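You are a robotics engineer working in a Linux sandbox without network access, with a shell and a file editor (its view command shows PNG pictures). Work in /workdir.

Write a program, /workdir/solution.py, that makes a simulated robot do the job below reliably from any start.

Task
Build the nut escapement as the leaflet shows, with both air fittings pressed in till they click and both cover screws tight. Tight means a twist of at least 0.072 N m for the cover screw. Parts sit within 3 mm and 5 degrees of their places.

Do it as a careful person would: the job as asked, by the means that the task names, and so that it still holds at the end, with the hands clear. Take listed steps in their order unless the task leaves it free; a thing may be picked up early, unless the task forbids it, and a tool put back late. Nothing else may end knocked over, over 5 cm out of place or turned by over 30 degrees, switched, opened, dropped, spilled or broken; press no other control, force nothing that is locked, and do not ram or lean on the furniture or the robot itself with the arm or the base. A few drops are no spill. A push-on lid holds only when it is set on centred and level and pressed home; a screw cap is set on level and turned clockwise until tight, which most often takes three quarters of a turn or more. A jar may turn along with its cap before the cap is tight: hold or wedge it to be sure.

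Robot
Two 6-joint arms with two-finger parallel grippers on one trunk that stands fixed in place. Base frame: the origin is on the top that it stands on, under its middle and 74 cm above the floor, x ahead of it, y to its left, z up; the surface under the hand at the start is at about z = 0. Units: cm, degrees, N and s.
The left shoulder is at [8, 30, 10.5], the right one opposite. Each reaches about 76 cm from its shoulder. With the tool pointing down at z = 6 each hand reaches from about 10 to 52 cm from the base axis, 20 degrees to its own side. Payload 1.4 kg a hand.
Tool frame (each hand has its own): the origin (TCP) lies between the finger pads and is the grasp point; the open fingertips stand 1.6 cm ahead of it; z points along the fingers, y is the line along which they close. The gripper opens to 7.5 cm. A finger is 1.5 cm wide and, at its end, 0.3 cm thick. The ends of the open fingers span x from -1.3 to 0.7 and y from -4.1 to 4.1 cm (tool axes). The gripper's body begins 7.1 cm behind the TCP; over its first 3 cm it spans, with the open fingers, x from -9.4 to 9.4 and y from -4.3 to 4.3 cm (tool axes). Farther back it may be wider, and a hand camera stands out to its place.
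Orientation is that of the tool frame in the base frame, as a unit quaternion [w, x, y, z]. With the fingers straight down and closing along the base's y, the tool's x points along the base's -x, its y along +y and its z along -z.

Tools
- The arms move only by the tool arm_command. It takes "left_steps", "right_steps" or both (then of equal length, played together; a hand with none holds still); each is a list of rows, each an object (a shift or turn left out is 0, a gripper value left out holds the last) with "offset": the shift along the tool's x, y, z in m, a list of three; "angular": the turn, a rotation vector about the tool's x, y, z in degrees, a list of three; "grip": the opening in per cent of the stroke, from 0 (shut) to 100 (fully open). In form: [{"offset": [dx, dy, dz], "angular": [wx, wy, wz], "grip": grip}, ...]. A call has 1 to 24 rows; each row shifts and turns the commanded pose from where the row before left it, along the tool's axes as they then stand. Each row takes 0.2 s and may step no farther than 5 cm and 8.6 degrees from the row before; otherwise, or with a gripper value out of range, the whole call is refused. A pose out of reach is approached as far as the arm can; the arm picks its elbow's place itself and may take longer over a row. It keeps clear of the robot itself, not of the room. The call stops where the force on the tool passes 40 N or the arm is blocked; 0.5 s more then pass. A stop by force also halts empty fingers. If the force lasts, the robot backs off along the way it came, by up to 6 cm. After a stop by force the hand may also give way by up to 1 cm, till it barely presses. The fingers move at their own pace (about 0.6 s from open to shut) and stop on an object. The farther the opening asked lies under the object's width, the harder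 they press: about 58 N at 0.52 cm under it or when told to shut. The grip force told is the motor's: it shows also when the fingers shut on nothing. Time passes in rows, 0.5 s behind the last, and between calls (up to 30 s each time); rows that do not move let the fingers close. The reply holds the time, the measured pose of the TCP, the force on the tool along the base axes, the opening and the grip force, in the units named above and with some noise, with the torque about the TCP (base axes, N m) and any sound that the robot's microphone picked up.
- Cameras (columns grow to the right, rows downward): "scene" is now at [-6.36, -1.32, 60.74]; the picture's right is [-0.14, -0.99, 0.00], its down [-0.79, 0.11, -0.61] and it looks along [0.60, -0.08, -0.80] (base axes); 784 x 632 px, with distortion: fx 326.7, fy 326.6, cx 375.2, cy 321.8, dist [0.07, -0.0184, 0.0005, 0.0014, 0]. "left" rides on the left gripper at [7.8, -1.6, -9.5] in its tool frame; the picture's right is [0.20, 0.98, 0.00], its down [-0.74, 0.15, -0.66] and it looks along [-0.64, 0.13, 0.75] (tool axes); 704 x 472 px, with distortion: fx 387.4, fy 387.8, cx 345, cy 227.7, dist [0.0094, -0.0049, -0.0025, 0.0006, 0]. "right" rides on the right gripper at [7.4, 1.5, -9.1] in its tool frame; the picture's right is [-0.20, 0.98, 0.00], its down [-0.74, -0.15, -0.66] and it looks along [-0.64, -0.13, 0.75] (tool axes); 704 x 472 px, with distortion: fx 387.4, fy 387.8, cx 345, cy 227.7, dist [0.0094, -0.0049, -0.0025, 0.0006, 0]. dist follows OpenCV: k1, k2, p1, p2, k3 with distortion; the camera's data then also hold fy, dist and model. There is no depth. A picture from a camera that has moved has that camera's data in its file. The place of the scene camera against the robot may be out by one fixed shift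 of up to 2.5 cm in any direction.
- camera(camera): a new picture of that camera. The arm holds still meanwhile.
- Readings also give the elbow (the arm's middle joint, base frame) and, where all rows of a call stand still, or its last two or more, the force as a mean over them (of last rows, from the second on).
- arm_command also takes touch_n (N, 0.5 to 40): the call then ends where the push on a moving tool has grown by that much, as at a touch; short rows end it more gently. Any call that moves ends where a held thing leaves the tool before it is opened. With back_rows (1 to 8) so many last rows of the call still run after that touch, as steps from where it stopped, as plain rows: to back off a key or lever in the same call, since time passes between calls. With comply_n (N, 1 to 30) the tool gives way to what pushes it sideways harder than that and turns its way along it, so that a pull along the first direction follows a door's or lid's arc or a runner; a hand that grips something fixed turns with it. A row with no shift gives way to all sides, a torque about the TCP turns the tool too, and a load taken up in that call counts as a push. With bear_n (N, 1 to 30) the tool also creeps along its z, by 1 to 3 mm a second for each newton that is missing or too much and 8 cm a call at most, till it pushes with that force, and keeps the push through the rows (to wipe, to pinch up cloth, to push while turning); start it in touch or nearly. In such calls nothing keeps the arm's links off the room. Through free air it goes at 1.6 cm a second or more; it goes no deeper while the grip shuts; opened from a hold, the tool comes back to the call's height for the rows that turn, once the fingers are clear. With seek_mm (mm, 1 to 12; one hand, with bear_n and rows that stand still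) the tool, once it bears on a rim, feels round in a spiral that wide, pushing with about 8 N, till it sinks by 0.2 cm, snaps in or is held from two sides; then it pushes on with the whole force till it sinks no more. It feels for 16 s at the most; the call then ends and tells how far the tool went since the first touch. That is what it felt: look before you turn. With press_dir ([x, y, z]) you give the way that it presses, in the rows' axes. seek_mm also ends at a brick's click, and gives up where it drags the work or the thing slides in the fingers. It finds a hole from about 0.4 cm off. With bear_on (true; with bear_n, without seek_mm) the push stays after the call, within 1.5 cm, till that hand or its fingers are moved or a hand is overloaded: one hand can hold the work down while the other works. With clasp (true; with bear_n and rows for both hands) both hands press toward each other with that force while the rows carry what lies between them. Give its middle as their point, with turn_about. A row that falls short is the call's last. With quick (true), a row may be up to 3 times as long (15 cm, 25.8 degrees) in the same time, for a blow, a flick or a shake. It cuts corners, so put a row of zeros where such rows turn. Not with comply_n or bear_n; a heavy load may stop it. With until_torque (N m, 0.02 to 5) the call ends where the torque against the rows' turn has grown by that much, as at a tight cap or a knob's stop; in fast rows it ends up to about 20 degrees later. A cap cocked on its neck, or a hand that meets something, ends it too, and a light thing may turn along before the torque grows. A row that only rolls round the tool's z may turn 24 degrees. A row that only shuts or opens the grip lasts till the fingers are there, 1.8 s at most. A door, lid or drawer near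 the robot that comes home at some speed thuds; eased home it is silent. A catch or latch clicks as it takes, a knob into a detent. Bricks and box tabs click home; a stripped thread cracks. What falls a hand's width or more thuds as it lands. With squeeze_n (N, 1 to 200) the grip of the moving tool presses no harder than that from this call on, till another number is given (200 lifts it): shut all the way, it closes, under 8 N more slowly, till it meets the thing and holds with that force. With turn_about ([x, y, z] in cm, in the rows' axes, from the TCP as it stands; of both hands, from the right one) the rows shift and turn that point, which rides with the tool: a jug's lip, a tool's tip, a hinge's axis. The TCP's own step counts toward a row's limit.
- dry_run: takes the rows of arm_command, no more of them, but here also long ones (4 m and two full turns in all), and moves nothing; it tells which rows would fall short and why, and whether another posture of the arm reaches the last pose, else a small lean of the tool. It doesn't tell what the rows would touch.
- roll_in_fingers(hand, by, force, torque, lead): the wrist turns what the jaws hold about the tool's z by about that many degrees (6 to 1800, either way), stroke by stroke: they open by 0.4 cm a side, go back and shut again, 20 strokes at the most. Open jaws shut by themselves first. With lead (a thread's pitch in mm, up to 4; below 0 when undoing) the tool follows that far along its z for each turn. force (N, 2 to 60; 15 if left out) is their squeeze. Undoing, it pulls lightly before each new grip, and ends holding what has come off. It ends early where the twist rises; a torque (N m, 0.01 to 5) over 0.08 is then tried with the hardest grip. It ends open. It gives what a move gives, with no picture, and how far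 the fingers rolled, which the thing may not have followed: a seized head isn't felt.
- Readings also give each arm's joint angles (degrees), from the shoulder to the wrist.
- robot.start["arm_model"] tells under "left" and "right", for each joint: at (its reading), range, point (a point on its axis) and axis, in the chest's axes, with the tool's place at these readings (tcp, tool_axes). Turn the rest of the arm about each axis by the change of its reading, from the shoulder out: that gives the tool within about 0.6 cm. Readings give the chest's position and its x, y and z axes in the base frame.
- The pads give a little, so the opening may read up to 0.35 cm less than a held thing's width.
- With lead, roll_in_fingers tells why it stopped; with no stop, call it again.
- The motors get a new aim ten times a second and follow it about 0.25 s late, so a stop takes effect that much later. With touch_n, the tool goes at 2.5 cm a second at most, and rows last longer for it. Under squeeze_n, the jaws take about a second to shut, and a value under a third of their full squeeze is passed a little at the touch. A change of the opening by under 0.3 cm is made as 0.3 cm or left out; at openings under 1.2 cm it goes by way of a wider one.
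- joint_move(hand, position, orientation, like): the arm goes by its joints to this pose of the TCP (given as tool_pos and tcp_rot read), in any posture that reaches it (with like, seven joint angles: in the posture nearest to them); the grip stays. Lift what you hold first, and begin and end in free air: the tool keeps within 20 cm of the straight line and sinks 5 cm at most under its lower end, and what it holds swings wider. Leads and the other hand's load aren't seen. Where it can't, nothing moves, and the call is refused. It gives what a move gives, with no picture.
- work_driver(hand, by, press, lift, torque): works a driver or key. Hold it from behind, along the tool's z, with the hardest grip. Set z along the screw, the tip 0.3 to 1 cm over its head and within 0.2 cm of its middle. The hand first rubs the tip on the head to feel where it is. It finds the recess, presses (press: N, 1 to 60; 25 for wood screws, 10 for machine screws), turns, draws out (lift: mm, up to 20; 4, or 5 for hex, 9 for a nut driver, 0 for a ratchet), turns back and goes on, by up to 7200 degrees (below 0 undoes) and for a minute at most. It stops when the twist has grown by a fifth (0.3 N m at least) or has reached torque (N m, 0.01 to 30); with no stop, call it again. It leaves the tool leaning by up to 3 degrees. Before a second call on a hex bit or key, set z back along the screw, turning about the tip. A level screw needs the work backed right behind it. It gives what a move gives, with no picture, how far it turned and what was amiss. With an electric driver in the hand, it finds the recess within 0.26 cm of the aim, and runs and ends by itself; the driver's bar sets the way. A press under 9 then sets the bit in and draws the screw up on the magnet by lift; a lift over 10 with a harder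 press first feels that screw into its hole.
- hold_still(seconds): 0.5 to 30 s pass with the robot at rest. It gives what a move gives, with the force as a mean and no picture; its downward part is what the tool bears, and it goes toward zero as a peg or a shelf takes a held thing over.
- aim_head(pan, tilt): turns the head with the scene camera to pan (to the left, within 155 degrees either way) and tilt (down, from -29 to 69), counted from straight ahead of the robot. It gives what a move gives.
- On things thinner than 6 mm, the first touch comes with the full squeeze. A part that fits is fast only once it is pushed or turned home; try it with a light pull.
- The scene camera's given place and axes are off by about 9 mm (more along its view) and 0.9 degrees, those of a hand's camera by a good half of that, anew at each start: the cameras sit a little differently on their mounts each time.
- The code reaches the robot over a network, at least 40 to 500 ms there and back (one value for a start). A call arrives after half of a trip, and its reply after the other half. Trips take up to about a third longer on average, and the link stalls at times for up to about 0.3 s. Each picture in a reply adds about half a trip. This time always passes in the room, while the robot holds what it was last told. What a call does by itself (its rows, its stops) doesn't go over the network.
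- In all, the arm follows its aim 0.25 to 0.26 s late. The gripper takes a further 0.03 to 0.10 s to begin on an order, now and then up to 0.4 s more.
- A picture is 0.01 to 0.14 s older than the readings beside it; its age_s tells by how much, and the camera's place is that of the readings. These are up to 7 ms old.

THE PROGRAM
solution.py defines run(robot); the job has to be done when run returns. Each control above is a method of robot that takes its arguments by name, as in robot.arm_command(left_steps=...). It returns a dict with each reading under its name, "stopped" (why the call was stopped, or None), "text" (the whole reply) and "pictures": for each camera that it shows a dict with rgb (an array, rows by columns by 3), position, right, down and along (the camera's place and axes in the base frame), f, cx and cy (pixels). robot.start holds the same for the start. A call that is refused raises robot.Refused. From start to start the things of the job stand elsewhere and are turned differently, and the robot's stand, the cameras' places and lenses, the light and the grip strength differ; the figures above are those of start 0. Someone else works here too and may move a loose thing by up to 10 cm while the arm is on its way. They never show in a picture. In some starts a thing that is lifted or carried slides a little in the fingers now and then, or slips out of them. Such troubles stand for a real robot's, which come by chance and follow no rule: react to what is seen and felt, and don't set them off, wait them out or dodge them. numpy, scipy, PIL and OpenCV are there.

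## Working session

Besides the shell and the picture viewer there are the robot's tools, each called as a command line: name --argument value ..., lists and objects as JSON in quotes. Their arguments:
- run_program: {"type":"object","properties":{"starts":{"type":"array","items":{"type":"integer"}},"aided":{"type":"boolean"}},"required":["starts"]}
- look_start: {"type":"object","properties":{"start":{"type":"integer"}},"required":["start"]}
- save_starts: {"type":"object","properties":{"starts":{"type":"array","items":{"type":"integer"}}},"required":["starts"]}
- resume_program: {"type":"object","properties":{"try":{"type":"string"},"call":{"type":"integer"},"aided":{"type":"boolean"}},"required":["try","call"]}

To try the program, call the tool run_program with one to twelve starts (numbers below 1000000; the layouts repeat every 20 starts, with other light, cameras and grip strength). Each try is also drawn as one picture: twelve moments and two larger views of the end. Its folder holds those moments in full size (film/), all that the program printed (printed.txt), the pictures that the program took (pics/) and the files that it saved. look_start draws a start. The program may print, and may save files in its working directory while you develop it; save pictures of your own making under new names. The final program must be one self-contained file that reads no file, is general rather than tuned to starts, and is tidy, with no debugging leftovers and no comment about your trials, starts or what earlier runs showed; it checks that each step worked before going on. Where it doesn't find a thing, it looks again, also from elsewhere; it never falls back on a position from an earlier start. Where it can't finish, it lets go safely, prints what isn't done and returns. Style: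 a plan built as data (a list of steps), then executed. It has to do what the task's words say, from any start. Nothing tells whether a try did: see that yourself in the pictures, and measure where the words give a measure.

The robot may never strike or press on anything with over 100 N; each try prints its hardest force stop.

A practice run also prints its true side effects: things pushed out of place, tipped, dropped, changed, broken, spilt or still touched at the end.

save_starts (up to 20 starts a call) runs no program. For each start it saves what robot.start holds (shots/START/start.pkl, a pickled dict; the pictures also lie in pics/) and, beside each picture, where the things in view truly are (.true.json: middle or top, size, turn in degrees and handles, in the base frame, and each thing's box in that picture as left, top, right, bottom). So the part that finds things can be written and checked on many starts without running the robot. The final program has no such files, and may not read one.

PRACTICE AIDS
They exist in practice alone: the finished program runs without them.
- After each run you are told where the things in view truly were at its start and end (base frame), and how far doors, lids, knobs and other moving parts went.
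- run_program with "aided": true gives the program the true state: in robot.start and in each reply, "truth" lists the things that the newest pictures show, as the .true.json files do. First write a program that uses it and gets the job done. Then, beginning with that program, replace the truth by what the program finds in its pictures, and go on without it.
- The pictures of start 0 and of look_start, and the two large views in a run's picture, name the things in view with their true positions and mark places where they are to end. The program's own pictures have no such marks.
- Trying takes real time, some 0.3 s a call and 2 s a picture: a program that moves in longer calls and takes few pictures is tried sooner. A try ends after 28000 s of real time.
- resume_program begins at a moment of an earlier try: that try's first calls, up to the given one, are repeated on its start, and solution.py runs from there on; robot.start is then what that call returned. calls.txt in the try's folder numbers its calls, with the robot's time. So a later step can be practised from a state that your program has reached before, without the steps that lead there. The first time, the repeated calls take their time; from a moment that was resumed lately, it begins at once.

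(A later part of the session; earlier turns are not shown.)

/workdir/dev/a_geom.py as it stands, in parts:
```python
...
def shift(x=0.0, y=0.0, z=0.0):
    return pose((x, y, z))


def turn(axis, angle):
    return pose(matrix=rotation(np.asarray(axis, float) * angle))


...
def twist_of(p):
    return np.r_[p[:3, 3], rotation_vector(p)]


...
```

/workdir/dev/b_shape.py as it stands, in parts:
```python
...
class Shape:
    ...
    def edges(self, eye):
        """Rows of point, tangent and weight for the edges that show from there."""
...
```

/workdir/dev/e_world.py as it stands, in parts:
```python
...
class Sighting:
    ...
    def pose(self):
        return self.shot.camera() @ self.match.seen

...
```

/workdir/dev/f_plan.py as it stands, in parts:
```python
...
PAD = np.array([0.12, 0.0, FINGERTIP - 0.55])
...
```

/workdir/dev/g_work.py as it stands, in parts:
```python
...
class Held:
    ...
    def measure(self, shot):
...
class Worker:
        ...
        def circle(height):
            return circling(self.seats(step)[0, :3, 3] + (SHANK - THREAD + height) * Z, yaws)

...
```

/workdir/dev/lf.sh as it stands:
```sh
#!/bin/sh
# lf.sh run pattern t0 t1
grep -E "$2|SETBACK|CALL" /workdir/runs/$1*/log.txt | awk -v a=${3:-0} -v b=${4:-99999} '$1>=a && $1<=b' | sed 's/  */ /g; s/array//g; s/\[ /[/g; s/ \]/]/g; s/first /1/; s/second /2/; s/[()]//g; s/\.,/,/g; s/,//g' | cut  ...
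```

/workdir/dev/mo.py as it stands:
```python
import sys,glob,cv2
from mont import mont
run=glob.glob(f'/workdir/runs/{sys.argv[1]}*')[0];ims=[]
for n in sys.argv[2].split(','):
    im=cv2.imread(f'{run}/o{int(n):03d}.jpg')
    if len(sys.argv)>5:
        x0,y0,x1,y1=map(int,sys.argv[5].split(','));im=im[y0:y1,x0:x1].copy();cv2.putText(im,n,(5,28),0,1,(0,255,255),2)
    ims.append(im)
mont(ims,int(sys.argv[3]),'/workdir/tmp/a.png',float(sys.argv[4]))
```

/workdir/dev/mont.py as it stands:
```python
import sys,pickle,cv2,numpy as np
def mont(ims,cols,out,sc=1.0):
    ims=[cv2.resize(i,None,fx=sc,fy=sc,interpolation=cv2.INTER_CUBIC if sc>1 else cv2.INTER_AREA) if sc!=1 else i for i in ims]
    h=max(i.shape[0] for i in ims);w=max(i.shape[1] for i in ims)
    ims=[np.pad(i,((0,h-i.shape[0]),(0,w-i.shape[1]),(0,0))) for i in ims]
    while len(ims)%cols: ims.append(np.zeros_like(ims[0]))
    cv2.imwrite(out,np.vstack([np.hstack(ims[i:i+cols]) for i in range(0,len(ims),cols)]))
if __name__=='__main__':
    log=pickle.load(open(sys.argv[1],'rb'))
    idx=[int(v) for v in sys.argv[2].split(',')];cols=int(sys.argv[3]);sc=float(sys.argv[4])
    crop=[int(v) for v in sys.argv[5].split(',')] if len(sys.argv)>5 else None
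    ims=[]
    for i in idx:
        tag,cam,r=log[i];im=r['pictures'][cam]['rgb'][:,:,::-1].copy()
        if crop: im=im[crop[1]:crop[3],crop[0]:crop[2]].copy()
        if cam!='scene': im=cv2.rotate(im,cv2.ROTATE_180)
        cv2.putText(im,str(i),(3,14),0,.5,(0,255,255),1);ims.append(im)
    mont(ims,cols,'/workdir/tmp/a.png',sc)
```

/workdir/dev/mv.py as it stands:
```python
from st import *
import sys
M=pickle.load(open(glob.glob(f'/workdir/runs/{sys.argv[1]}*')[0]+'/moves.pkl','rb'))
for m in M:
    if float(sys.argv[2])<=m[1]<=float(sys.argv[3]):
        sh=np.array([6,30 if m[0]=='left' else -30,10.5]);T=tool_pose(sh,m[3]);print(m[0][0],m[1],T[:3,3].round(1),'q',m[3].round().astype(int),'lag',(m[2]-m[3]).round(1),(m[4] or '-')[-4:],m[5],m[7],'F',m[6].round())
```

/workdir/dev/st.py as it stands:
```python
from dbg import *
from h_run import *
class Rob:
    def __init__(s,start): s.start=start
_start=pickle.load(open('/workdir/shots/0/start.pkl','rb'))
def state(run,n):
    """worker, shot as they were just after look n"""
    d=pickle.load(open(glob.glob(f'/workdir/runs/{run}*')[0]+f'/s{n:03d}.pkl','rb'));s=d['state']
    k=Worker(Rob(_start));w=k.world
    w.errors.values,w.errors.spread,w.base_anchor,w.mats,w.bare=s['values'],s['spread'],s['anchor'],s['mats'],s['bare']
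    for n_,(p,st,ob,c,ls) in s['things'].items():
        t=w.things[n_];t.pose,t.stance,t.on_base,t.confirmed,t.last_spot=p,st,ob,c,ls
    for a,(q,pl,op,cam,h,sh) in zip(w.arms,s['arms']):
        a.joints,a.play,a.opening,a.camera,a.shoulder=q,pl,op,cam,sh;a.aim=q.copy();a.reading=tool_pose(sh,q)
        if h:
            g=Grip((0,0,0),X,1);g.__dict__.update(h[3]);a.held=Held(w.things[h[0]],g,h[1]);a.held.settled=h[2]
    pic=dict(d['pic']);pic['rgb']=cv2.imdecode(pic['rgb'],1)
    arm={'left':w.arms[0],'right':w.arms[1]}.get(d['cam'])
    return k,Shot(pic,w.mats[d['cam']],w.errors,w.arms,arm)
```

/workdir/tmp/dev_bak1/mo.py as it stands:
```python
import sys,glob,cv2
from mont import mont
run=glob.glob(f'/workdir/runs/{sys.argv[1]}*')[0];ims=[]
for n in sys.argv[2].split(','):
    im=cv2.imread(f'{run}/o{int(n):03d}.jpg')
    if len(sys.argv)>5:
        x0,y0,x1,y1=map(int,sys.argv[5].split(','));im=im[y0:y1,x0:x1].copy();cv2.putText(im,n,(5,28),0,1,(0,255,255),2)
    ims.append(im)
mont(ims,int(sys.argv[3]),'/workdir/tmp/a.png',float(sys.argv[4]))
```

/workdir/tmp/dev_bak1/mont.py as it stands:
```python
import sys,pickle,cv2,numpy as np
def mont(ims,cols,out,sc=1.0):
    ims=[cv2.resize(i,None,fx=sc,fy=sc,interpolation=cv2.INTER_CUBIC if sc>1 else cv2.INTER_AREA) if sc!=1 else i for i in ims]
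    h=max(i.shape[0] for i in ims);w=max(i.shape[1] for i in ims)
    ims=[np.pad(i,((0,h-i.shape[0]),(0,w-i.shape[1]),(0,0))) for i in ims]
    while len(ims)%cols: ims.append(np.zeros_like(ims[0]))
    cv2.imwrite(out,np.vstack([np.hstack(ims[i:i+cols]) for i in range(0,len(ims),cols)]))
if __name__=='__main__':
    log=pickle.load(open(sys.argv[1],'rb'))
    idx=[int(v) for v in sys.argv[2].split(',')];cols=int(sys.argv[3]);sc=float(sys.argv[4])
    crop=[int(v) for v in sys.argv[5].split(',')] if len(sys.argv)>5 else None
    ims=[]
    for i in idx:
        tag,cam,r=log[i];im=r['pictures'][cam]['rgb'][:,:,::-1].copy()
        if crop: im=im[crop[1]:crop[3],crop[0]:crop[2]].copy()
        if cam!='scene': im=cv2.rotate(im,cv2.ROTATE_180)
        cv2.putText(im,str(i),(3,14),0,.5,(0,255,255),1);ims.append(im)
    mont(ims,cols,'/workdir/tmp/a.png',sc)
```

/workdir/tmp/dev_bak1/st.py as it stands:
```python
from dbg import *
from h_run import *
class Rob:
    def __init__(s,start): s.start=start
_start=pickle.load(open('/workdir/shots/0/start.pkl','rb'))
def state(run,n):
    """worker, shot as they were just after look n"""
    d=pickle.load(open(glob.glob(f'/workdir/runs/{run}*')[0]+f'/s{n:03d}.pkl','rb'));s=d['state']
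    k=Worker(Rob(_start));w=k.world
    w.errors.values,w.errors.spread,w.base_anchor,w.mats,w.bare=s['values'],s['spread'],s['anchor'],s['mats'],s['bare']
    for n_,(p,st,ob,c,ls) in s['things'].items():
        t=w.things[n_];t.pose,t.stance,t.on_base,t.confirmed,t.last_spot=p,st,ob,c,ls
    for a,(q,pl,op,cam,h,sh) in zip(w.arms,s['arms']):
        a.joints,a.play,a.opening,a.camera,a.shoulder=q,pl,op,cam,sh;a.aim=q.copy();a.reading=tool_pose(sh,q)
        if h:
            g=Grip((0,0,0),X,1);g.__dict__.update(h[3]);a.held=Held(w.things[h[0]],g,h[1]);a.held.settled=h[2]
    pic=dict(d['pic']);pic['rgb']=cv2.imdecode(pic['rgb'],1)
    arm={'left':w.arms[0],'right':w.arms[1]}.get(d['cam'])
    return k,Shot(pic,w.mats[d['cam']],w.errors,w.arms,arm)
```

```bash
cd /workdir/dev; sh lf.sh 025_start52 "plan|held|SITS|ENTER|closed|LET_GO|RECOVER|SCREW|stroke|shows|seen . ?screw" 1150 9999 170 | head -120
```

```text
1166.3 #98 stroke 16 left 0.00 depth 0.45 twist 0.110 idle 0.043 True 0.72 [2.8 -110.0]
1188.9 #99 stroke 17 left -0.00 depth 0.45 twist 0.103 idle 0.043 True 0.72 [2.8 -111.0]
1209.4 #100 stroke 18 left 0.00 depth 0.45 twist 0.133 idle 0.043 True 0.72 [2.8 -112.0]
1213.5 #101 shows True [0.02 -0.02 0. 0.04 0.05 -0.03]
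1213.5 #101 plan 2screw 'right' [0.  0.  3.65] 'tilt 10' [3 37 71 61 0 5.] True None
1217.4 #102 plan 2screw 'right' [0.  0.  3.65] 'tilt 10' [3 37 71 62 0 4.] True None
1227.2 #103 closed 0.78 0.88
1227.2 #103 ENTER
1234.2 #104 held 2screw [-0.01 -0.05 -0.03 0.98 1.43 -0.2] sup 0.87 n 62 open 0.78 true err [-0.14 0.29 -0.11] tilt 2.0/10
1239.2 #105 held 2screw [-0.01 -0.05 -0.03 0.96 1.5 -0.2] sup 0.88 n 62 open 0.78 true err [-0.11 0.28 -0.1] tilt 0.8/7
1271.8 #106 held 2screw [-0.02 -0.04 -0.03 0.96 0.89 -0.17] sup 0.88 n 62 open 0.78 true err [-0.18 0.33 0.01] tilt 1.9/7
1279.3 #107 held 2screw [-0.01 -0.04 -0.02 0.97 1.48 -0.21] sup 0.89 n 62 open 0.78 true err [-0.07 0.28 -0.07] tilt 1.0/8
1314.0 #108 held 2screw [-0.02 -0.04 -0.03 0.83 0.71 -0.15] sup 0.87 n 62 open 0.78 true err [-0.18 0.26 -0.04] tilt 2.0/8
1319.1 #109 held 2screw [-0. -0.04 -0.02 0.88 1.82 -0.2] sup 0.87 n 62 open 0.78 true err [-0.09 0.21 -0.13] tilt 0.8/9
1350.6 #110 held 2screw [-0.01 -0.04 -0.03 0.76 1.72 -0.16] sup 0.88 n 62 open 0.78 true err [-0.18 0.23 -0.02] tilt 1.3/7
1354.5 #111 held 2screw [-0.01 -0.04 -0.03 0.8 1.65 -0.16] sup 0.87 n 62 open 0.78 true err [-0.11 0.32 -0.01] tilt 0.9/8
1359.1 #111 SETBACK the 2screw doesn't go in
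1359.1 #111 RECOVER
1361.5 #111 ENTER
1363.8 #112 held 2screw [-0.01 -0.04 -0.02 0.7 0.63 -0.12] sup 0.87 n 62 open 0.78 true err [-0.09 0.36 -0.05] tilt 1.3/8
1368.8 #113 held 2screw [-0.01 -0.04 -0.03 0.7 1.13 -0.1] sup 0.84 n 61 open 0.78 true err [-0.03 0.31 0.04] tilt 0.3/9
1405.3 #114 held 2screw [-0. -0.04 -0.02 0.68 0.75 -0.12] sup 0.86 n 61 open 0.78 true err [-0.16 0.3 -0.03] tilt 1.2/8
1412.6 #115 held 2screw [0.01 -0.04 -0.01 0.75 1.1 -0.19] sup 0.87 n 61 open 0.78 true err [-0.05 0.35 -0.14] tilt 0.8/8
1448.6 #116 held 2screw [-0.02 -0.04 -0.03 0.75 0.81 -0.11] sup 0.84 n 61 open 0.78 true err [-0.1 0.39 -0.04] tilt 1.0/9
1450.1 #117 held 2screw [-0.02 -0.04 -0.02 0.8 0.51 -0.14] sup 0.84 n 61 open 0.78 true err [-0.04 0.38 -0.04] tilt 0.9/9
1475.8 #118 held 2screw [-0.02 -0.04 -0.03 0.5 0.98 -0.09] sup 0.81 n 61 open 0.78 true err [-0.12 0.36 -0.03] tilt 0.9/9
1483.2 #119 held 2screw [-0.03 -0.04 -0.02 0.88 0.84 -0.19] sup 0.88 n 61 open 0.78 true err [-0.11 0.32 -0.13] tilt 1.4/8
1493.8 #119 SETBACK the 2screw doesn't go in
1493.8 #119 RECOVER
1496.1 #119 ENTER
1498.7 #120 held 2screw [-0.02 -0.03 -0.01 0.24 0.88 -0.26] sup 0.85 n 61 open 0.78 true err [0.03 0.41 -0.03] tilt 0.5/10
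1506.0 #121 held 2screw [-0.03 -0.04 -0.01 0.25 0.51 -0.3] sup 0.85 n 61 open 0.78 true err [0.02 0.35 -0.11] tilt 1.4/8
1534.3 #122 held 2screw [-0.02 -0.03 -0.01 0.19 0.7 -0.33] sup 0.86 n 61 open 0.78 true err [-0.04 0.4 -0.05] tilt 0.8/9
1541.7 #123 held 2screw [-0.03 -0.04 -0.01 0.18 0.61 -0.36] sup 0.84 n 61 open 0.78 true err [0.01 0.42 -0.02] tilt 0.5/9
1572.1 #124 held 2screw [-0.03 -0.03 -0.01 0.2 0.56 -0.33] sup 0.84 n 61 open 0.78 true err [-0.01 0.33 -0.01] tilt 0.9/9
1579.6 #125 held 2screw [-0.03 -0.03 -0.01 0.15 0.13 -0.24] sup 0.85 n 61 open 0.78 true err [0.05 0.44 -0.09] tilt 0.9/9
1606.3 #126 held 2screw [-0.03 -0.04 -0.01 0.25 -0.08 -0.3] sup 0.86 n 61 open 0.78 true err [-0.01 0.43 -0.04] tilt 1.0/10
1609.0 #127 held 2screw [-0.03 -0.04 -0.01 0.19 0.27 -0.45] sup 0.83 n 61 open 0.78 true err [-0.07 0.37 -0.09] tilt 0.5/10
1617.1 #127 SETBACK the 2screw doesn't go in
1617.1 #127 RECOVER
1619.4 #127 ENTER
1623.2 #128 held 2screw [-0. -0.03 -0.03 0.66 2.07 -0.1] sup 0.88 n 61 open 0.78 true err [-0.19 0.16 -0.04] tilt 1.6/10
1625.9 #129 held 2screw [-0.01 -0.03 -0.03 0.62 1.68 -0.09] sup 0.88 n 61 open 0.78 true err [-0.22 0.17 -0.09] tilt 1.2/8
1652.7 #130 held 2screw [-0.01 -0.03 -0.03 0.59 1.91 -0.08] sup 0.88 n 61 open 0.78 true err [-0.21 0.16 -0.] tilt 0.9/8
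1652.7 #131 held 2screw [-0.01 -0.03 -0.03 0.6 2.02 -0.09] sup 0.88 n 61 open 0.78 true err [-0.21 0.13 -0.04] tilt 0.8/8
1679.9 #132 held 2screw [-0.01 -0.03 -0.03 0.62 1.93 -0.09] sup 0.88 n 61 open 0.78 true err [-0.27 0.09 -0.06] tilt 1.8/7
1686.9 #133 held 2screw [-0.02 -0.03 -0.03 0.72 0.76 -0.13] sup 0.86 n 61 open 0.78 true err [-0.21 0.24 0.02] tilt 2.0/8
1723.0 #134 held 2screw [-0.02 -0.03 -0.03 0.67 1.4 -0.11] sup 0.88 n 61 open 0.78 true err [-0.28 0.05 -0.07] tilt 0.3/9
1728.0 #135 held 2screw [-0.02 -0.04 -0.03 0.6 1.12 -0.1] sup 0.87 n 61 open 0.78 true err [-0.21 0.24 -0.01] tilt 1.4/8
1738.7 #135 SETBACK the 2screw doesn't go in
1738.7 #135 RECOVER
1741.0 #135 ENTER
1745.2 #136 held 2screw [-0.03 -0.03 -0.02 0.66 0.78 -0.27] sup 0.85 n 61 open 0.78 true err [0.09 0.46 -0.11] tilt 0.4/10
1752.5 #137 held 2screw [-0.04 -0.03 -0.02 0.64 0.9 -0.27] sup 0.88 n 61 open 0.78 true err [0.09 0.34 0.01] tilt 0.8/10
1757.5 #138 held 2screw [-0.03 -0.03 -0.02 0.65 0.94 -0.23] sup 0.87 n 61 open 0.78 true err [0.09 0.46 -0.13] tilt 1.2/10
1789.0 #139 held 2screw [-0.03 -0.03 -0.02 0.66 0.88 -0.19] sup 0.91 n 61 open 0.78 true err [-0.02 0.4 -0.06] tilt 1.0/10
1796.4 #140 held 2screw [-0.03 -0.03 -0.02 0.65 0.76 -0.18] sup 0.90 n 61 open 0.78 true err [0.07 0.46 -0.15] tilt 0.7/10
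1832.7 #141 held 2screw [-0.03 -0.03 -0.02 0.62 1.28 -0.19] sup 0.88 n 61 open 0.78 true err [0.11 0.38 0.01] tilt 1.4/9
1840.0 #142 held 2screw [-0.02 -0.03 -0.02 0.63 1.98 -0.18] sup 0.88 n 61 open 0.78 true err [0.08 0.32 -0.11] tilt 0.8/10
1875.0 #143 held 2screw [-0.02 -0.03 -0.02 0.61 2.06 -0.19] sup 0.88 n 61 open 0.78 true err [0.02 0.36 0.02] tilt 1.6/9
1882.2 #144 held 2screw [-0.03 -0.03 -0.02 0.67 0.89 -0.21] sup 0.90 n 61 open 0.78 true err [0.09 0.48 0.] tilt 2.6/8
1888.0 #144 SETBACK the 2screw doesn't go in
1895.2 #145 held 2screw [0.08 -0.04 0.02 0.4 -0.64 -0.09] sup 0.69 n 62 open 0.78 true err [0.15 0.63 -0.3] tilt 1.7/22
1898.8 #145 LET_GO
```

```bash
cd /workdir/dev; python3 mo.py 025_start52 103,104,106,120 2 0.7; ls /workdir/runs/025_start50/film; sed -n 1,12p /workdir/runs/025_start50/calls.txt | cut -c1-200
```

```text
00_0s.png
01_12s.png
02_43s.png
03_82s.png
04_105s.png
05_127s.png
06_158s.png
07_186s.png
08_218s.png
09_259s.png
10_323s.png
11_358s.png
1 0.9 s joint_move
2 2.4 s arm_command
3 2.6 s camera
4 5.0 s arm_command
5 5.2 s camera
6 6.6 s joint_move
7 8.4 s arm_command
8 8.6 s camera
9 11.0 s arm_command
10 11.2 s camera
11 11.8 s camera
12 21.4 s arm_command
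```

View /workdir/tmp/a.png

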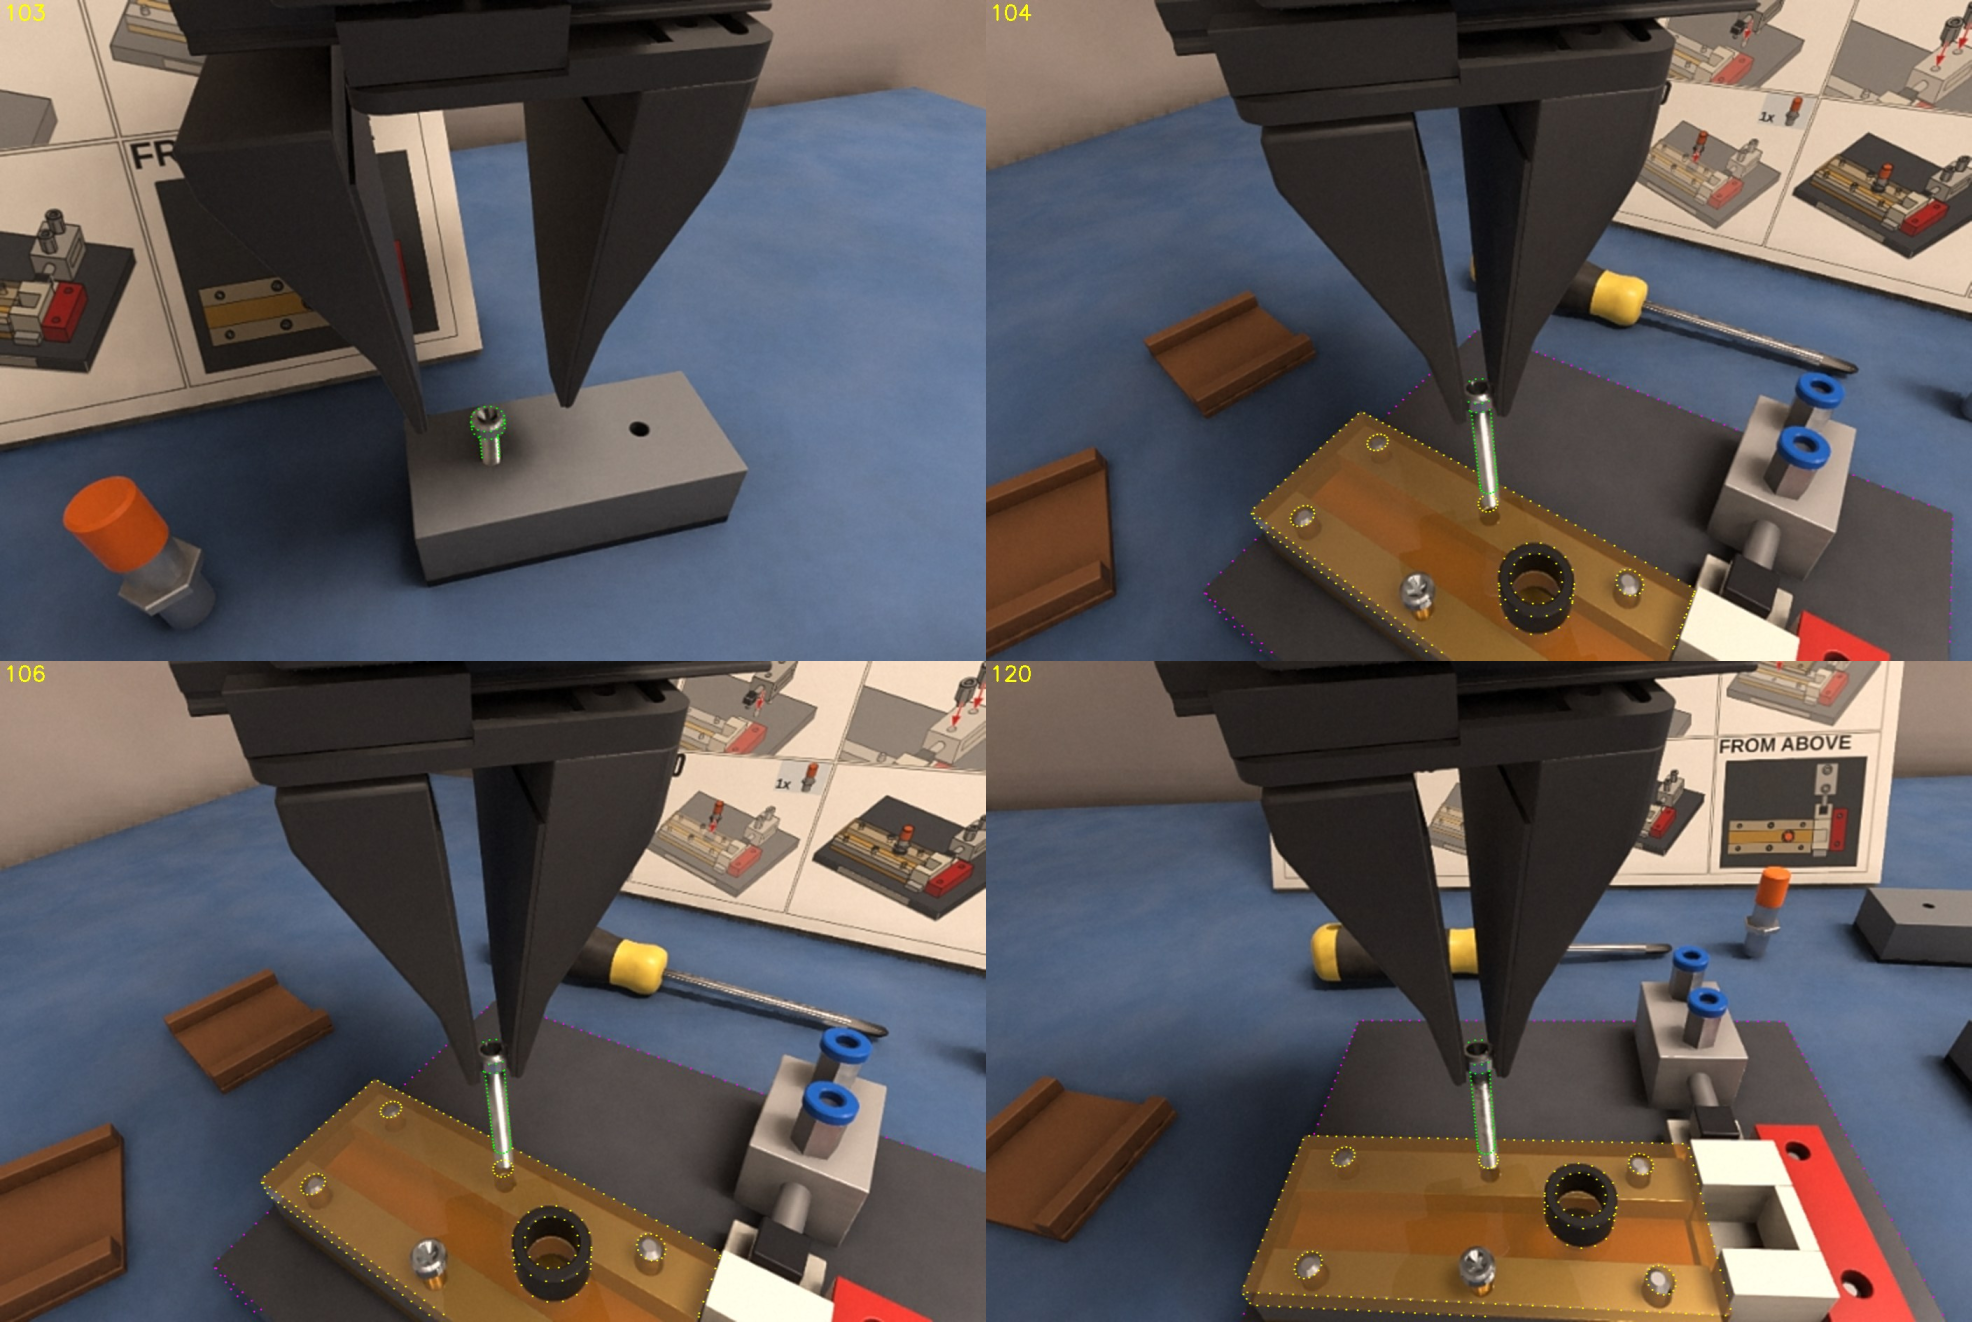

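```bash
cd /workdir/dev; cat dbg.py | head -40; cat > t43.py <<'E'
from st import *
import sys
ims=[]
for n in map(int,sys.argv[2].split(',')):
    k,sh=state(sys.argv[1],n);arm=sh.arm;h=arm.held
    v,m=h.measure(sh)
    print(n,'support',m.support,'pose',twist_of(shift(*-PAD)@h.pose@shift(z=3.65)@turn(X,180)))
    px=v.edges(m.seen)[2];c=px.mean(0).astype(int)
    im=sh.picture.rgb[c[1]-65:c[1]+65,c[0]-40:c[0]+40,::-1];im=cv2.resize(im,None,fx=7,fy=7,interpolation=cv2.INTER_CUBIC);im0=im.copy()
    for u in px:
        q=(u-(c-(40,65))+.5)*7-.5;cv2.circle(im,(int(q[0]),int(q[1])),2,(0,255,0),-1)
    ims+=[cv2.rotate(im,cv2.ROTATE_180)]
cv2.imwrite('/workdir/tmp/a.png',np.hstack(ims))
E
python3 t43.py 025_start52 104,105,120; sh lf.sh 025_start52 "held . ?screw|closed|trim" 700 1240 170 | grep -v "trim True" | head -30
```

```text
from c_vision import *
from mont import mont
import pickle,glob,time
np.set_printoptions(suppress=True,linewidth=220,precision=2)
def overlay(items,sc=2,crop=None,rot=True,text=''):
    pic=items[0][0].picture
    im=cv2.resize(pic.rgb[:,:,::-1],None,fx=sc,fy=sc,interpolation=cv2.INTER_CUBIC);U=[]
    for k,(view,T) in enumerate(items):
        if T is None: continue
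        uv=view.edges(T)[2];U.append(uv)
        for u in uv:
            c=((u+.5)*sc-.5);cv2.circle(im,(int(c[0]*16),int(c[1]*16)),11,[(0,255,0),(255,0,255),(0,255,255),(255,255,0)][k%4],-1,cv2.LINE_AA,4)
    if crop is not None:
        if np.isscalar(crop):
            c=(U[0].min(0)+U[0].max(0))/2 if U and len(U[0]) else pic.centre;h,w=pic.rgb.shape[:2]
            x0=int(np.clip(c[0]-crop/2,0,w-crop));y0=int(np.clip(c[1]-crop/2,0,h-crop));crop=(x0,y0,x0+crop,y0+crop)
        im=im[int(crop[1]*sc):int(crop[3]*sc),int(crop[0]*sc):int(crop[2]*sc)]
    im=cv2.rotate(im,cv2.ROTATE_180) if rot and pic.size[0]==704 else im.copy()
    cv2.putText(im,text,(3,14),0,.5,(0,255,255),1);return im
104 support 0.8731571466605946 pose [ 0.08 -0.05  0.01  9.83  8.27 89.55]
105 support 0.8803219462694036 pose [ 0.08 -0.05  0.01  9.87  8.34 89.55]
120 support 0.8481504338264443 pose [ 0.07 -0.03  0.03  8.82  8.41 89.46]
 700.4 #79 trim False 6 [0.04 0.03 0.01 -0.24 0.17 0.37] bias [0.06 0.01 0.27 -0.39 0.21 0.07] fr [0.46 1.12 0.96 0.74 0.59 0.53]
 713.7 #79 trim False 6 [0.11 0.05 0.15 -0.42 -0.53 -0.22] bias [0.06 0.02 0.27 -0.29 0.19 0.15] fr [0.46 1.07 0.96 0.74 0.61 0.5]
 723.9 #79 trim False 6 [0.11 0.12 -0.19 -0.8 -0.07 0.23] bias [0.06 -0.03 0.27 -0.44 0.19 -0.03] fr [0.46 1.1 0.96 0.76 0.61 0.53]
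 751.4 #81 trim False 6 [0.15 0.03 0.01 -0.47 -0.48 0.29] bias [-0.09 0.16 -0.05 -0.1 0.21 0.05] fr [0.44 1.08 1.01 0.76 0.55 0.47]
 779.9 #83 trim False 6 [0.09 -0.01 0.02 -0.55 -0.42 0.27] bias [0.12 0.18 -0.33 -0.08 0.36 0.01] fr [0.45 1.13 1.02 0.89 0.52 0.49]
 799.0 #83 trim False 6 [0. 0.05 -0. -0.4 0.2 -0.4] bias [0.12 0.17 -0.33 -0.28 0.33 -0.04] fr [0.45 1.22 1.02 0.88 0.51 0.57]
 809.5 #84 trim False 6 [-0.1 -0.11 0.01 0.29 0.43 0.22] bias [-0.05 0.13 -0.3 -0.38 0.14 -0.23] fr [0.44 1.2 1.02 0.82 0.54 0.58]
1227.2 #103 closed 0.78 0.88
```

View /workdir/tmp/a.png

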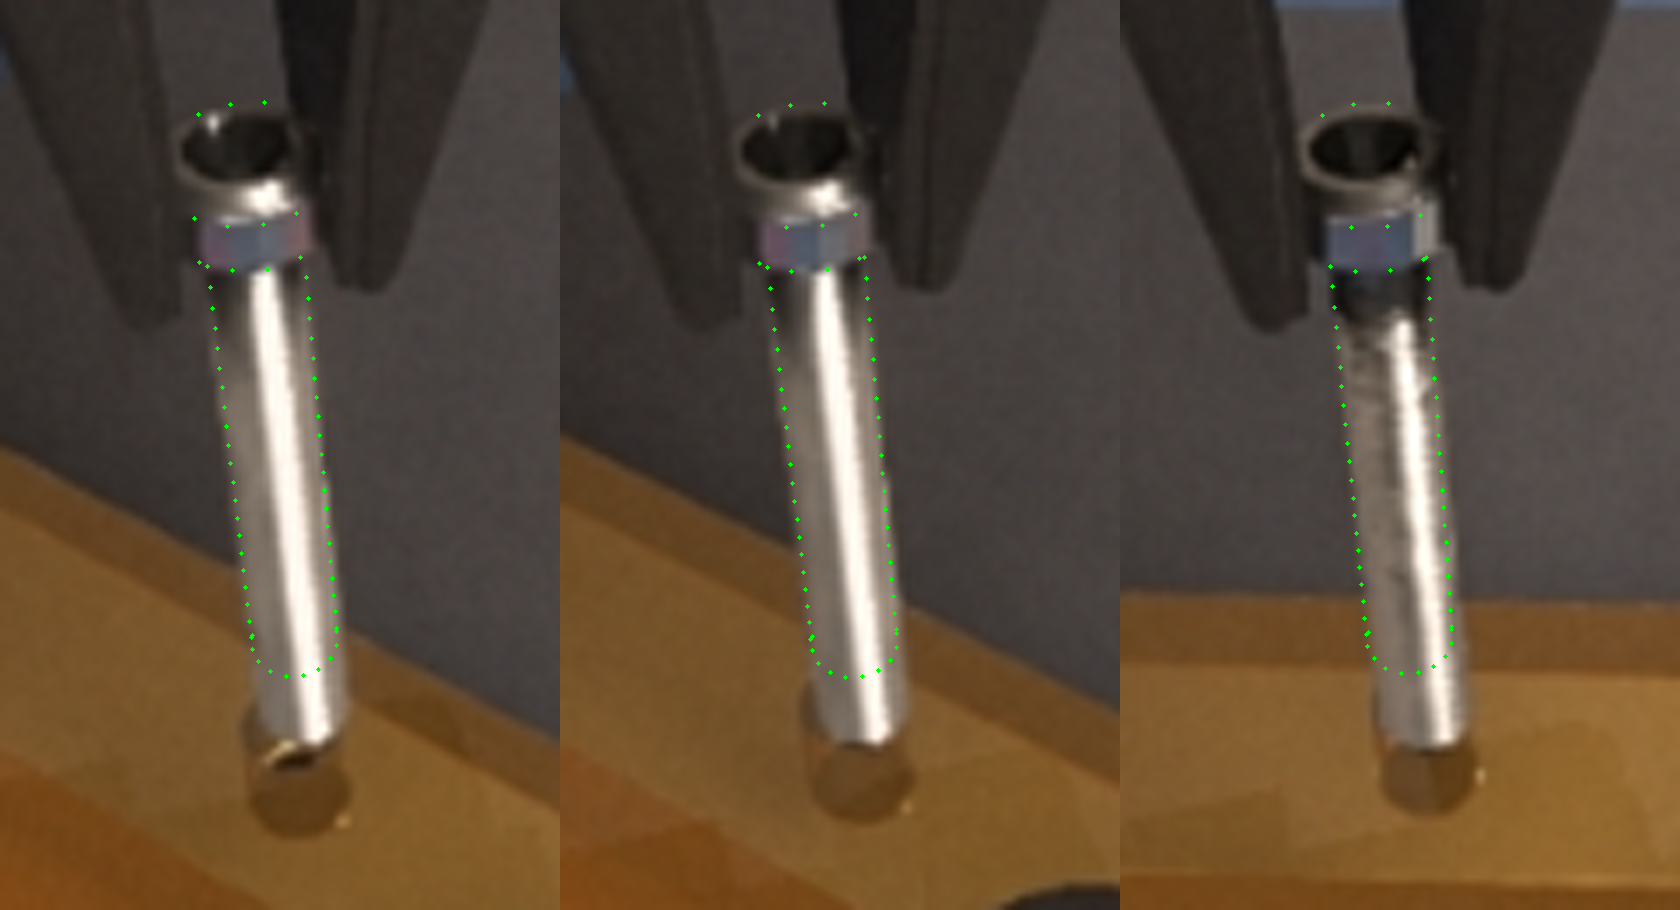

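```bash
cd /workdir/dev; python3 mv.py 025_start50 148 175 | cut -c1-200; python3 - <<'E'
import cv2,numpy as np
a=cv2.imread('/workdir/runs/025_start50/film/07_186s.png');b=cv2.imread('/workdir/runs/025_start50/o020.jpg')
print(a.shape,b.shape)
h=700;a=cv2.resize(a,None,fx=h/a.shape[0],fy=h/a.shape[0]);b=cv2.resize(b,None,fx=h/b.shape[0],fy=h/b.shape[0])
cv2.imwrite('/workdir/tmp/a.png',np.hstack([a,b]))
E
```

```text
l 148.5 [18.4 19.6  3.3] q [-50   9 124  68  -5  21] lag [-0.2 -1.3  0.7 -1.  -0.6  0.3] - 2 4.78 F [ 3. -2. -0.]
l 150.0 [19.2 19.   5.6] q [-50   6 120  71  -5  21] lag [ 0.4 -1.  -1.3  4.1 -0.3  0.3] late 4 4.78 F [-2.  0. -7.]
l 151.1 [21.2 17.1  8.7] q [-49   8 110  78  -5  22] lag [ 0.5  0.9 -1.2  4.1 -0.5  0.6] late 2 4.78 F [-3.  2. -5.]
l 152.2 [21.4 16.9  9.2] q [-49   8 109  79  -5  22] lag [ 0.2 -1.3 -1.   3.3 -0.6  0.4] late 2 4.78 F [-1. -0. -6.]
l 157.6 [26.2 10.7  6.9] q [ -25    0  122   60   18 -107] lag [ 1.3 -1.8 -0.3 -5.4  1.8 -4.2] late 23 4.78 F [ 1. -2. -3.]
l 158.5 [26.1 10.6  6.9] q [ -25    0  123   60   18 -107] lag [0. 0. 0. 0. 0. 0.] late 0 4.78 F [-1.  1.  0.]
l 160.0 [26.  10.7  6.6] q [ -24    0  123   59   19 -108] lag [ 0.9  0.7  0.7 -7.6  1.1 -3.5] late 4 4.78 F [-3.  2.  7.]
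l 162.9 [26.  10.7  6.5] q [ -24   -1  125   58   20 -108] lag [  0.5   1.8   1.2 -10.1   1.5  -5.6] late 9 4.78 F [-4.  7. 12.]
l 164.2 [26.  10.7  6.5] q [ -24   -1  125   58   20 -108] lag [ 0.5  1.8  1.2 -9.8  1.6 -6.1] late 3 4.78 F [-3.  8. 13.]
l 165.6 [25.9 10.2  6.5] q [ -24   -1  125   56   22 -108] lag [ 0.5  1.6  0.5 -8.5 -0.3 -5.8] late 3 4.78 F [-5.  5.  9.]
l 166.9 [26.  10.2  6.5] q [ -24   -1  125   56   22 -108] lag [ 0.5  1.6 -1.5 -9.7 -1.9 -7. ] late 3 4.78 F [-10.   6.   5.]
l 168.2 [26.  10.2  6.5] q [ -24   -1  125   56   21 -108] lag [ 0.5  1.5 -1.5 -9.8 -3.  -7. ] late 3 4.78 F [-10.   6.   6.]
l 169.5 [26.  10.2  6.5] q [ -24   -1  125   56   21 -108] lag [ 0.5  1.5 -1.6 -9.9 -3.1 -7.1] late 3 4.78 F [-12.   6.   5.]
l 170.8 [26.  10.2  6.5] q [ -24   -1  125   56   21 -108] lag [  0.4   1.5  -1.7 -10.   -3.2  -7.1] late 3 4.78 F [-10.   5.   5.]
l 173.7 [26.  10.2  6.4] q [ -24    0  125   56   21 -108] lag [  0.8   1.9   1.2 -11.3  -3.2  -7.3] late 9 4.78 F [-5.  6. 14.]
l 175.0 [26.  10.2  6.4] q [ -24   -1  126   55   21 -108] lag [ 1.2  0.2  0.4 -9.5 -2.7 -7.4] late 3 4.78 F [-4.  3.  7.]
(400, 640, 3) (944, 1408, 3)
```

View /workdir/tmp/a.png

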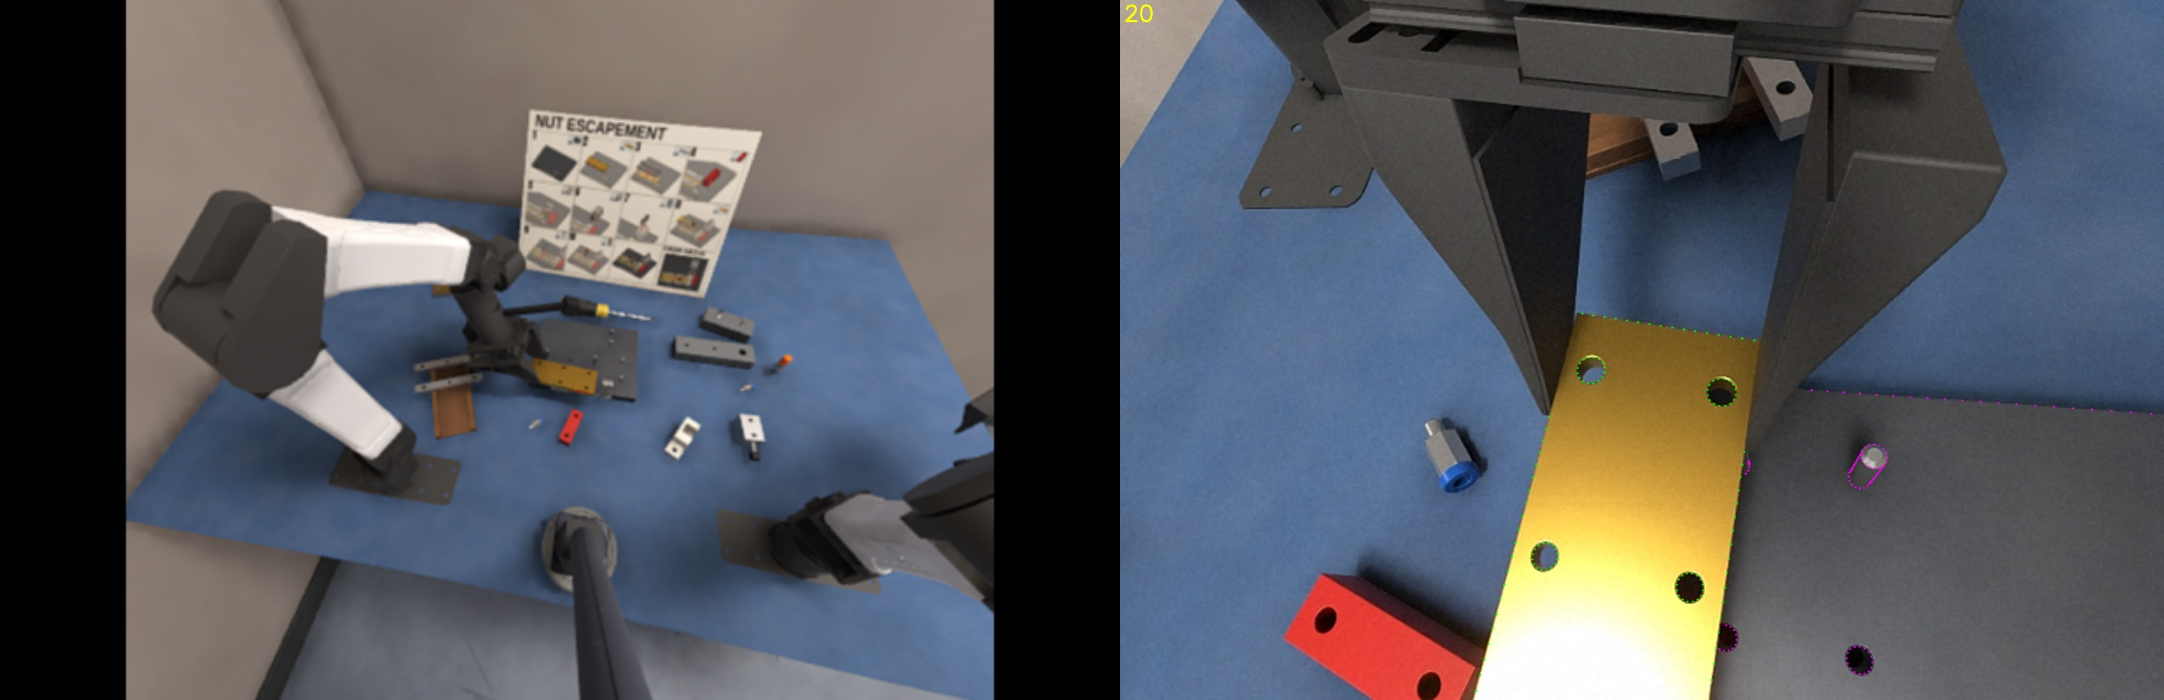

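```bash
cd /workdir/dev; sh lf.sh 025_start51 "plan cyl|held cyl|SITS|ENTER|closed|LET_GO|RECOVER|seen (cyl|sens)|forget" 330 520 170 | head -40; echo; sh lf.sh 025_start59 "plan . ?fit|held . ?fit|SITS|ENTER|closed|LET_GO|RECOVER|seen . ?fit|forget . ?fit|SET_DOWN" 0 9999 150 | head -70
```

```text
 375.2 #40 LET_GO
 379.1 #41 SITS shuttle True [0.09 0.02 0.03 0.17 -0.08 0.18] sup 0.88
 379.1 #41 plan cylinder 'right' [0.  -0.2 1.7] 'tilt 10' [5 25 95 49 4 25.] True None
 382.9 #42 seen cylinder [42.3 -24.49 1.41] yaw -106 tilt 0 sup 0.88 in 0.98 out 0.98 vis 0.85 
 382.9 #42 forget cover
 382.9 #42 plan cylinder 'right' [0.  -0.2 1.7] 'tilt 10' [6 25 95 49 3 25.] True None
 385.6 #43 seen cylinder [42.35 -24.51 1.35] yaw -106 tilt 0 sup 0.85 in 0.94 out 0.96 vis 1.00 
 400.0 #43 closed 2.96 3.0
 400.0 #43 ENTER
 405.4 #43 CALL arm_command stopped in row 9 right hand: the held thing left the tool; the commanded pose is now the measured one | []
 405.4 #43 SETBACK the cylinder slipped out of the fingers
 405.4 #43 RECOVER
 418.1 #44 forget sensor
 418.1 #44 forget cover
 418.1 #44 seen cylinder [40.59 1.34 1.29] yaw -95 tilt 90 sup 0.83 in 0.92 out 0.98 vis 1.00 loose
 418.1 #44 forget sensor
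 418.1 #44 plan cylinder None True None
 432.6 #45 seen cylinder [40.57 1.39 1.27] yaw -97 tilt 89 sup 0.85 in 0.96 out 0.93 vis 1.00 loose
 432.6 #45 forget cover
 432.6 #45 forget sensor
 432.6 #45 plan cylinder None True None
 438.5 #46 seen cylinder [40.51 1.39 1.44] yaw -96 tilt 90 sup 0.74 in 0.92 out 0.98 vis 0.99 loose
 438.5 #46 forget cover
 438.5 #46 forget sensor
 438.5 #46 plan cylinder None True None
 457.7 #47 seen cylinder [40.67 1.39 1.29] yaw -96 tilt 90 sup 0.82 in 0.93 out 0.90 vis 1.00 loose
 457.7 #47 forget cover
 457.7 #47 forget sensor
 457.7 #47 plan cylinder None True None
 457.7 #47 SETBACK no grasp fits the cylinder where it lies
 457.7 #47 RECOVER
 467.4 #47 plan cylinder None True None
 478.2 #48 seen cylinder [40.55 1.41 1.3] yaw -96 tilt 89 sup 0.85 in 0.96 out 0.93 vis 1.00 loose
 478.2 #48 forget cover
 478.2 #48 forget sensor
 478.2 #48 plan cylinder None True None
 483.7 #49 seen cylinder [40.53 1.36 1.42] yaw -96 tilt 90 sup 0.73 in 0.92 out 0.97 vis 0.99 loose
 483.7 #49 forget cover
 483.7 #49 forget sensor
 483.7 #49 plan cylinder None True None

 89.0 #13 closed 4.75 4.8
 89.0 #13 ENTER
 118.5 #15 LET_GO
 123.7 #16 SITS plate True [0.04 -0.04 0.03 -0.01 -0.03 -0.03] sup 0.96
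 147.5 #18 closed 1.46 1.5
 147.5 #18 ENTER
 180.7 #21 LET_GO
 186.1 #22 SITS 1rail True [0.04 -0.03 0.01 -0.01 0.02 0.07] sup 0.94
 202.2 #24 closed 1.46 1.5
 202.2 #24 ENTER
 238.0 #26 LET_GO
 243.8 #27 SITS 2rail True [0.04 -0.02 0.01 -0.01 0.02 -0.09] sup 0.95
 266.9 #29 closed 1.9 2.0
 266.9 #29 ENTER
 278.9 #31 LET_GO
 284.7 #32 SITS guide True [0.01 0.03 0. -0.06 -0.01 0.05] sup 0.95
 299.6 #34 closed 2.3 2.4
 299.6 #34 ENTER
 329.5 #36 LET_GO
 333.7 #37 SITS shuttle True [0.03 0.14 0.03 0.05 0.03 -0.04] sup 0.95
 353.0 #39 closed 4.32 4.4
 353.0 #39 ENTER
 375.0 #41 LET_GO
 380.6 #42 SITS cylinder True [-0. -0.03 -0.02 0.25 0.09 0.14] sup 0.94
 396.4 #44 closed 1.08 1.28
 396.4 #44 SET_DOWN
 407.2 #45 LET_GO
 436.0 #48 closed 1.06 1.28
 436.0 #48 SET_DOWN
 446.6 #49 LET_GO
 469.3 #51 closed 1.08 1.28
 469.3 #51 ENTER
 496.2 #53 LET_GO
 501.9 #54 SITS 1fitting True [-0.04 0.02 -0. -0.03 -0.06 -7.07] sup 0.95
 515.4 #55 closed 1.1 1.15
 522.3 #55 CALL arm_command None | ['heard: snap']
 524.1 #55 LET_GO
 528.6 #56 SITS 1fitting True [-0.07 0.01 0.02 -0.04 -0.1 1.27] sup 0.90
 549.6 #58 closed 1.13 1.28
 549.6 #58 SET_DOWN
 566.5 #59 LET_GO
 613.8 #62 closed 1.1 1.28
 613.8 #62 SET_DOWN
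 647.9 #63 LET_GO
 784.7 #72 SETBACK the 2fitting doesn't stay put
 784.7 #72 RECOVER
 850.8 #78 SETBACK the 2fitting has moved
 850.8 #78 RECOVER
 880.8 #80 closed 1.22 1.28
 880.8 #80 SET_DOWN
 900.1 #81 LET_GO
 925.6 #84 SETBACK the 2fitting has moved
 925.6 #84 RECOVER
 941.7 #86 SETBACK the 2fitting has moved
 941.7 #86 RECOVER
 978.1 #91 SETBACK the 2fitting has moved
```

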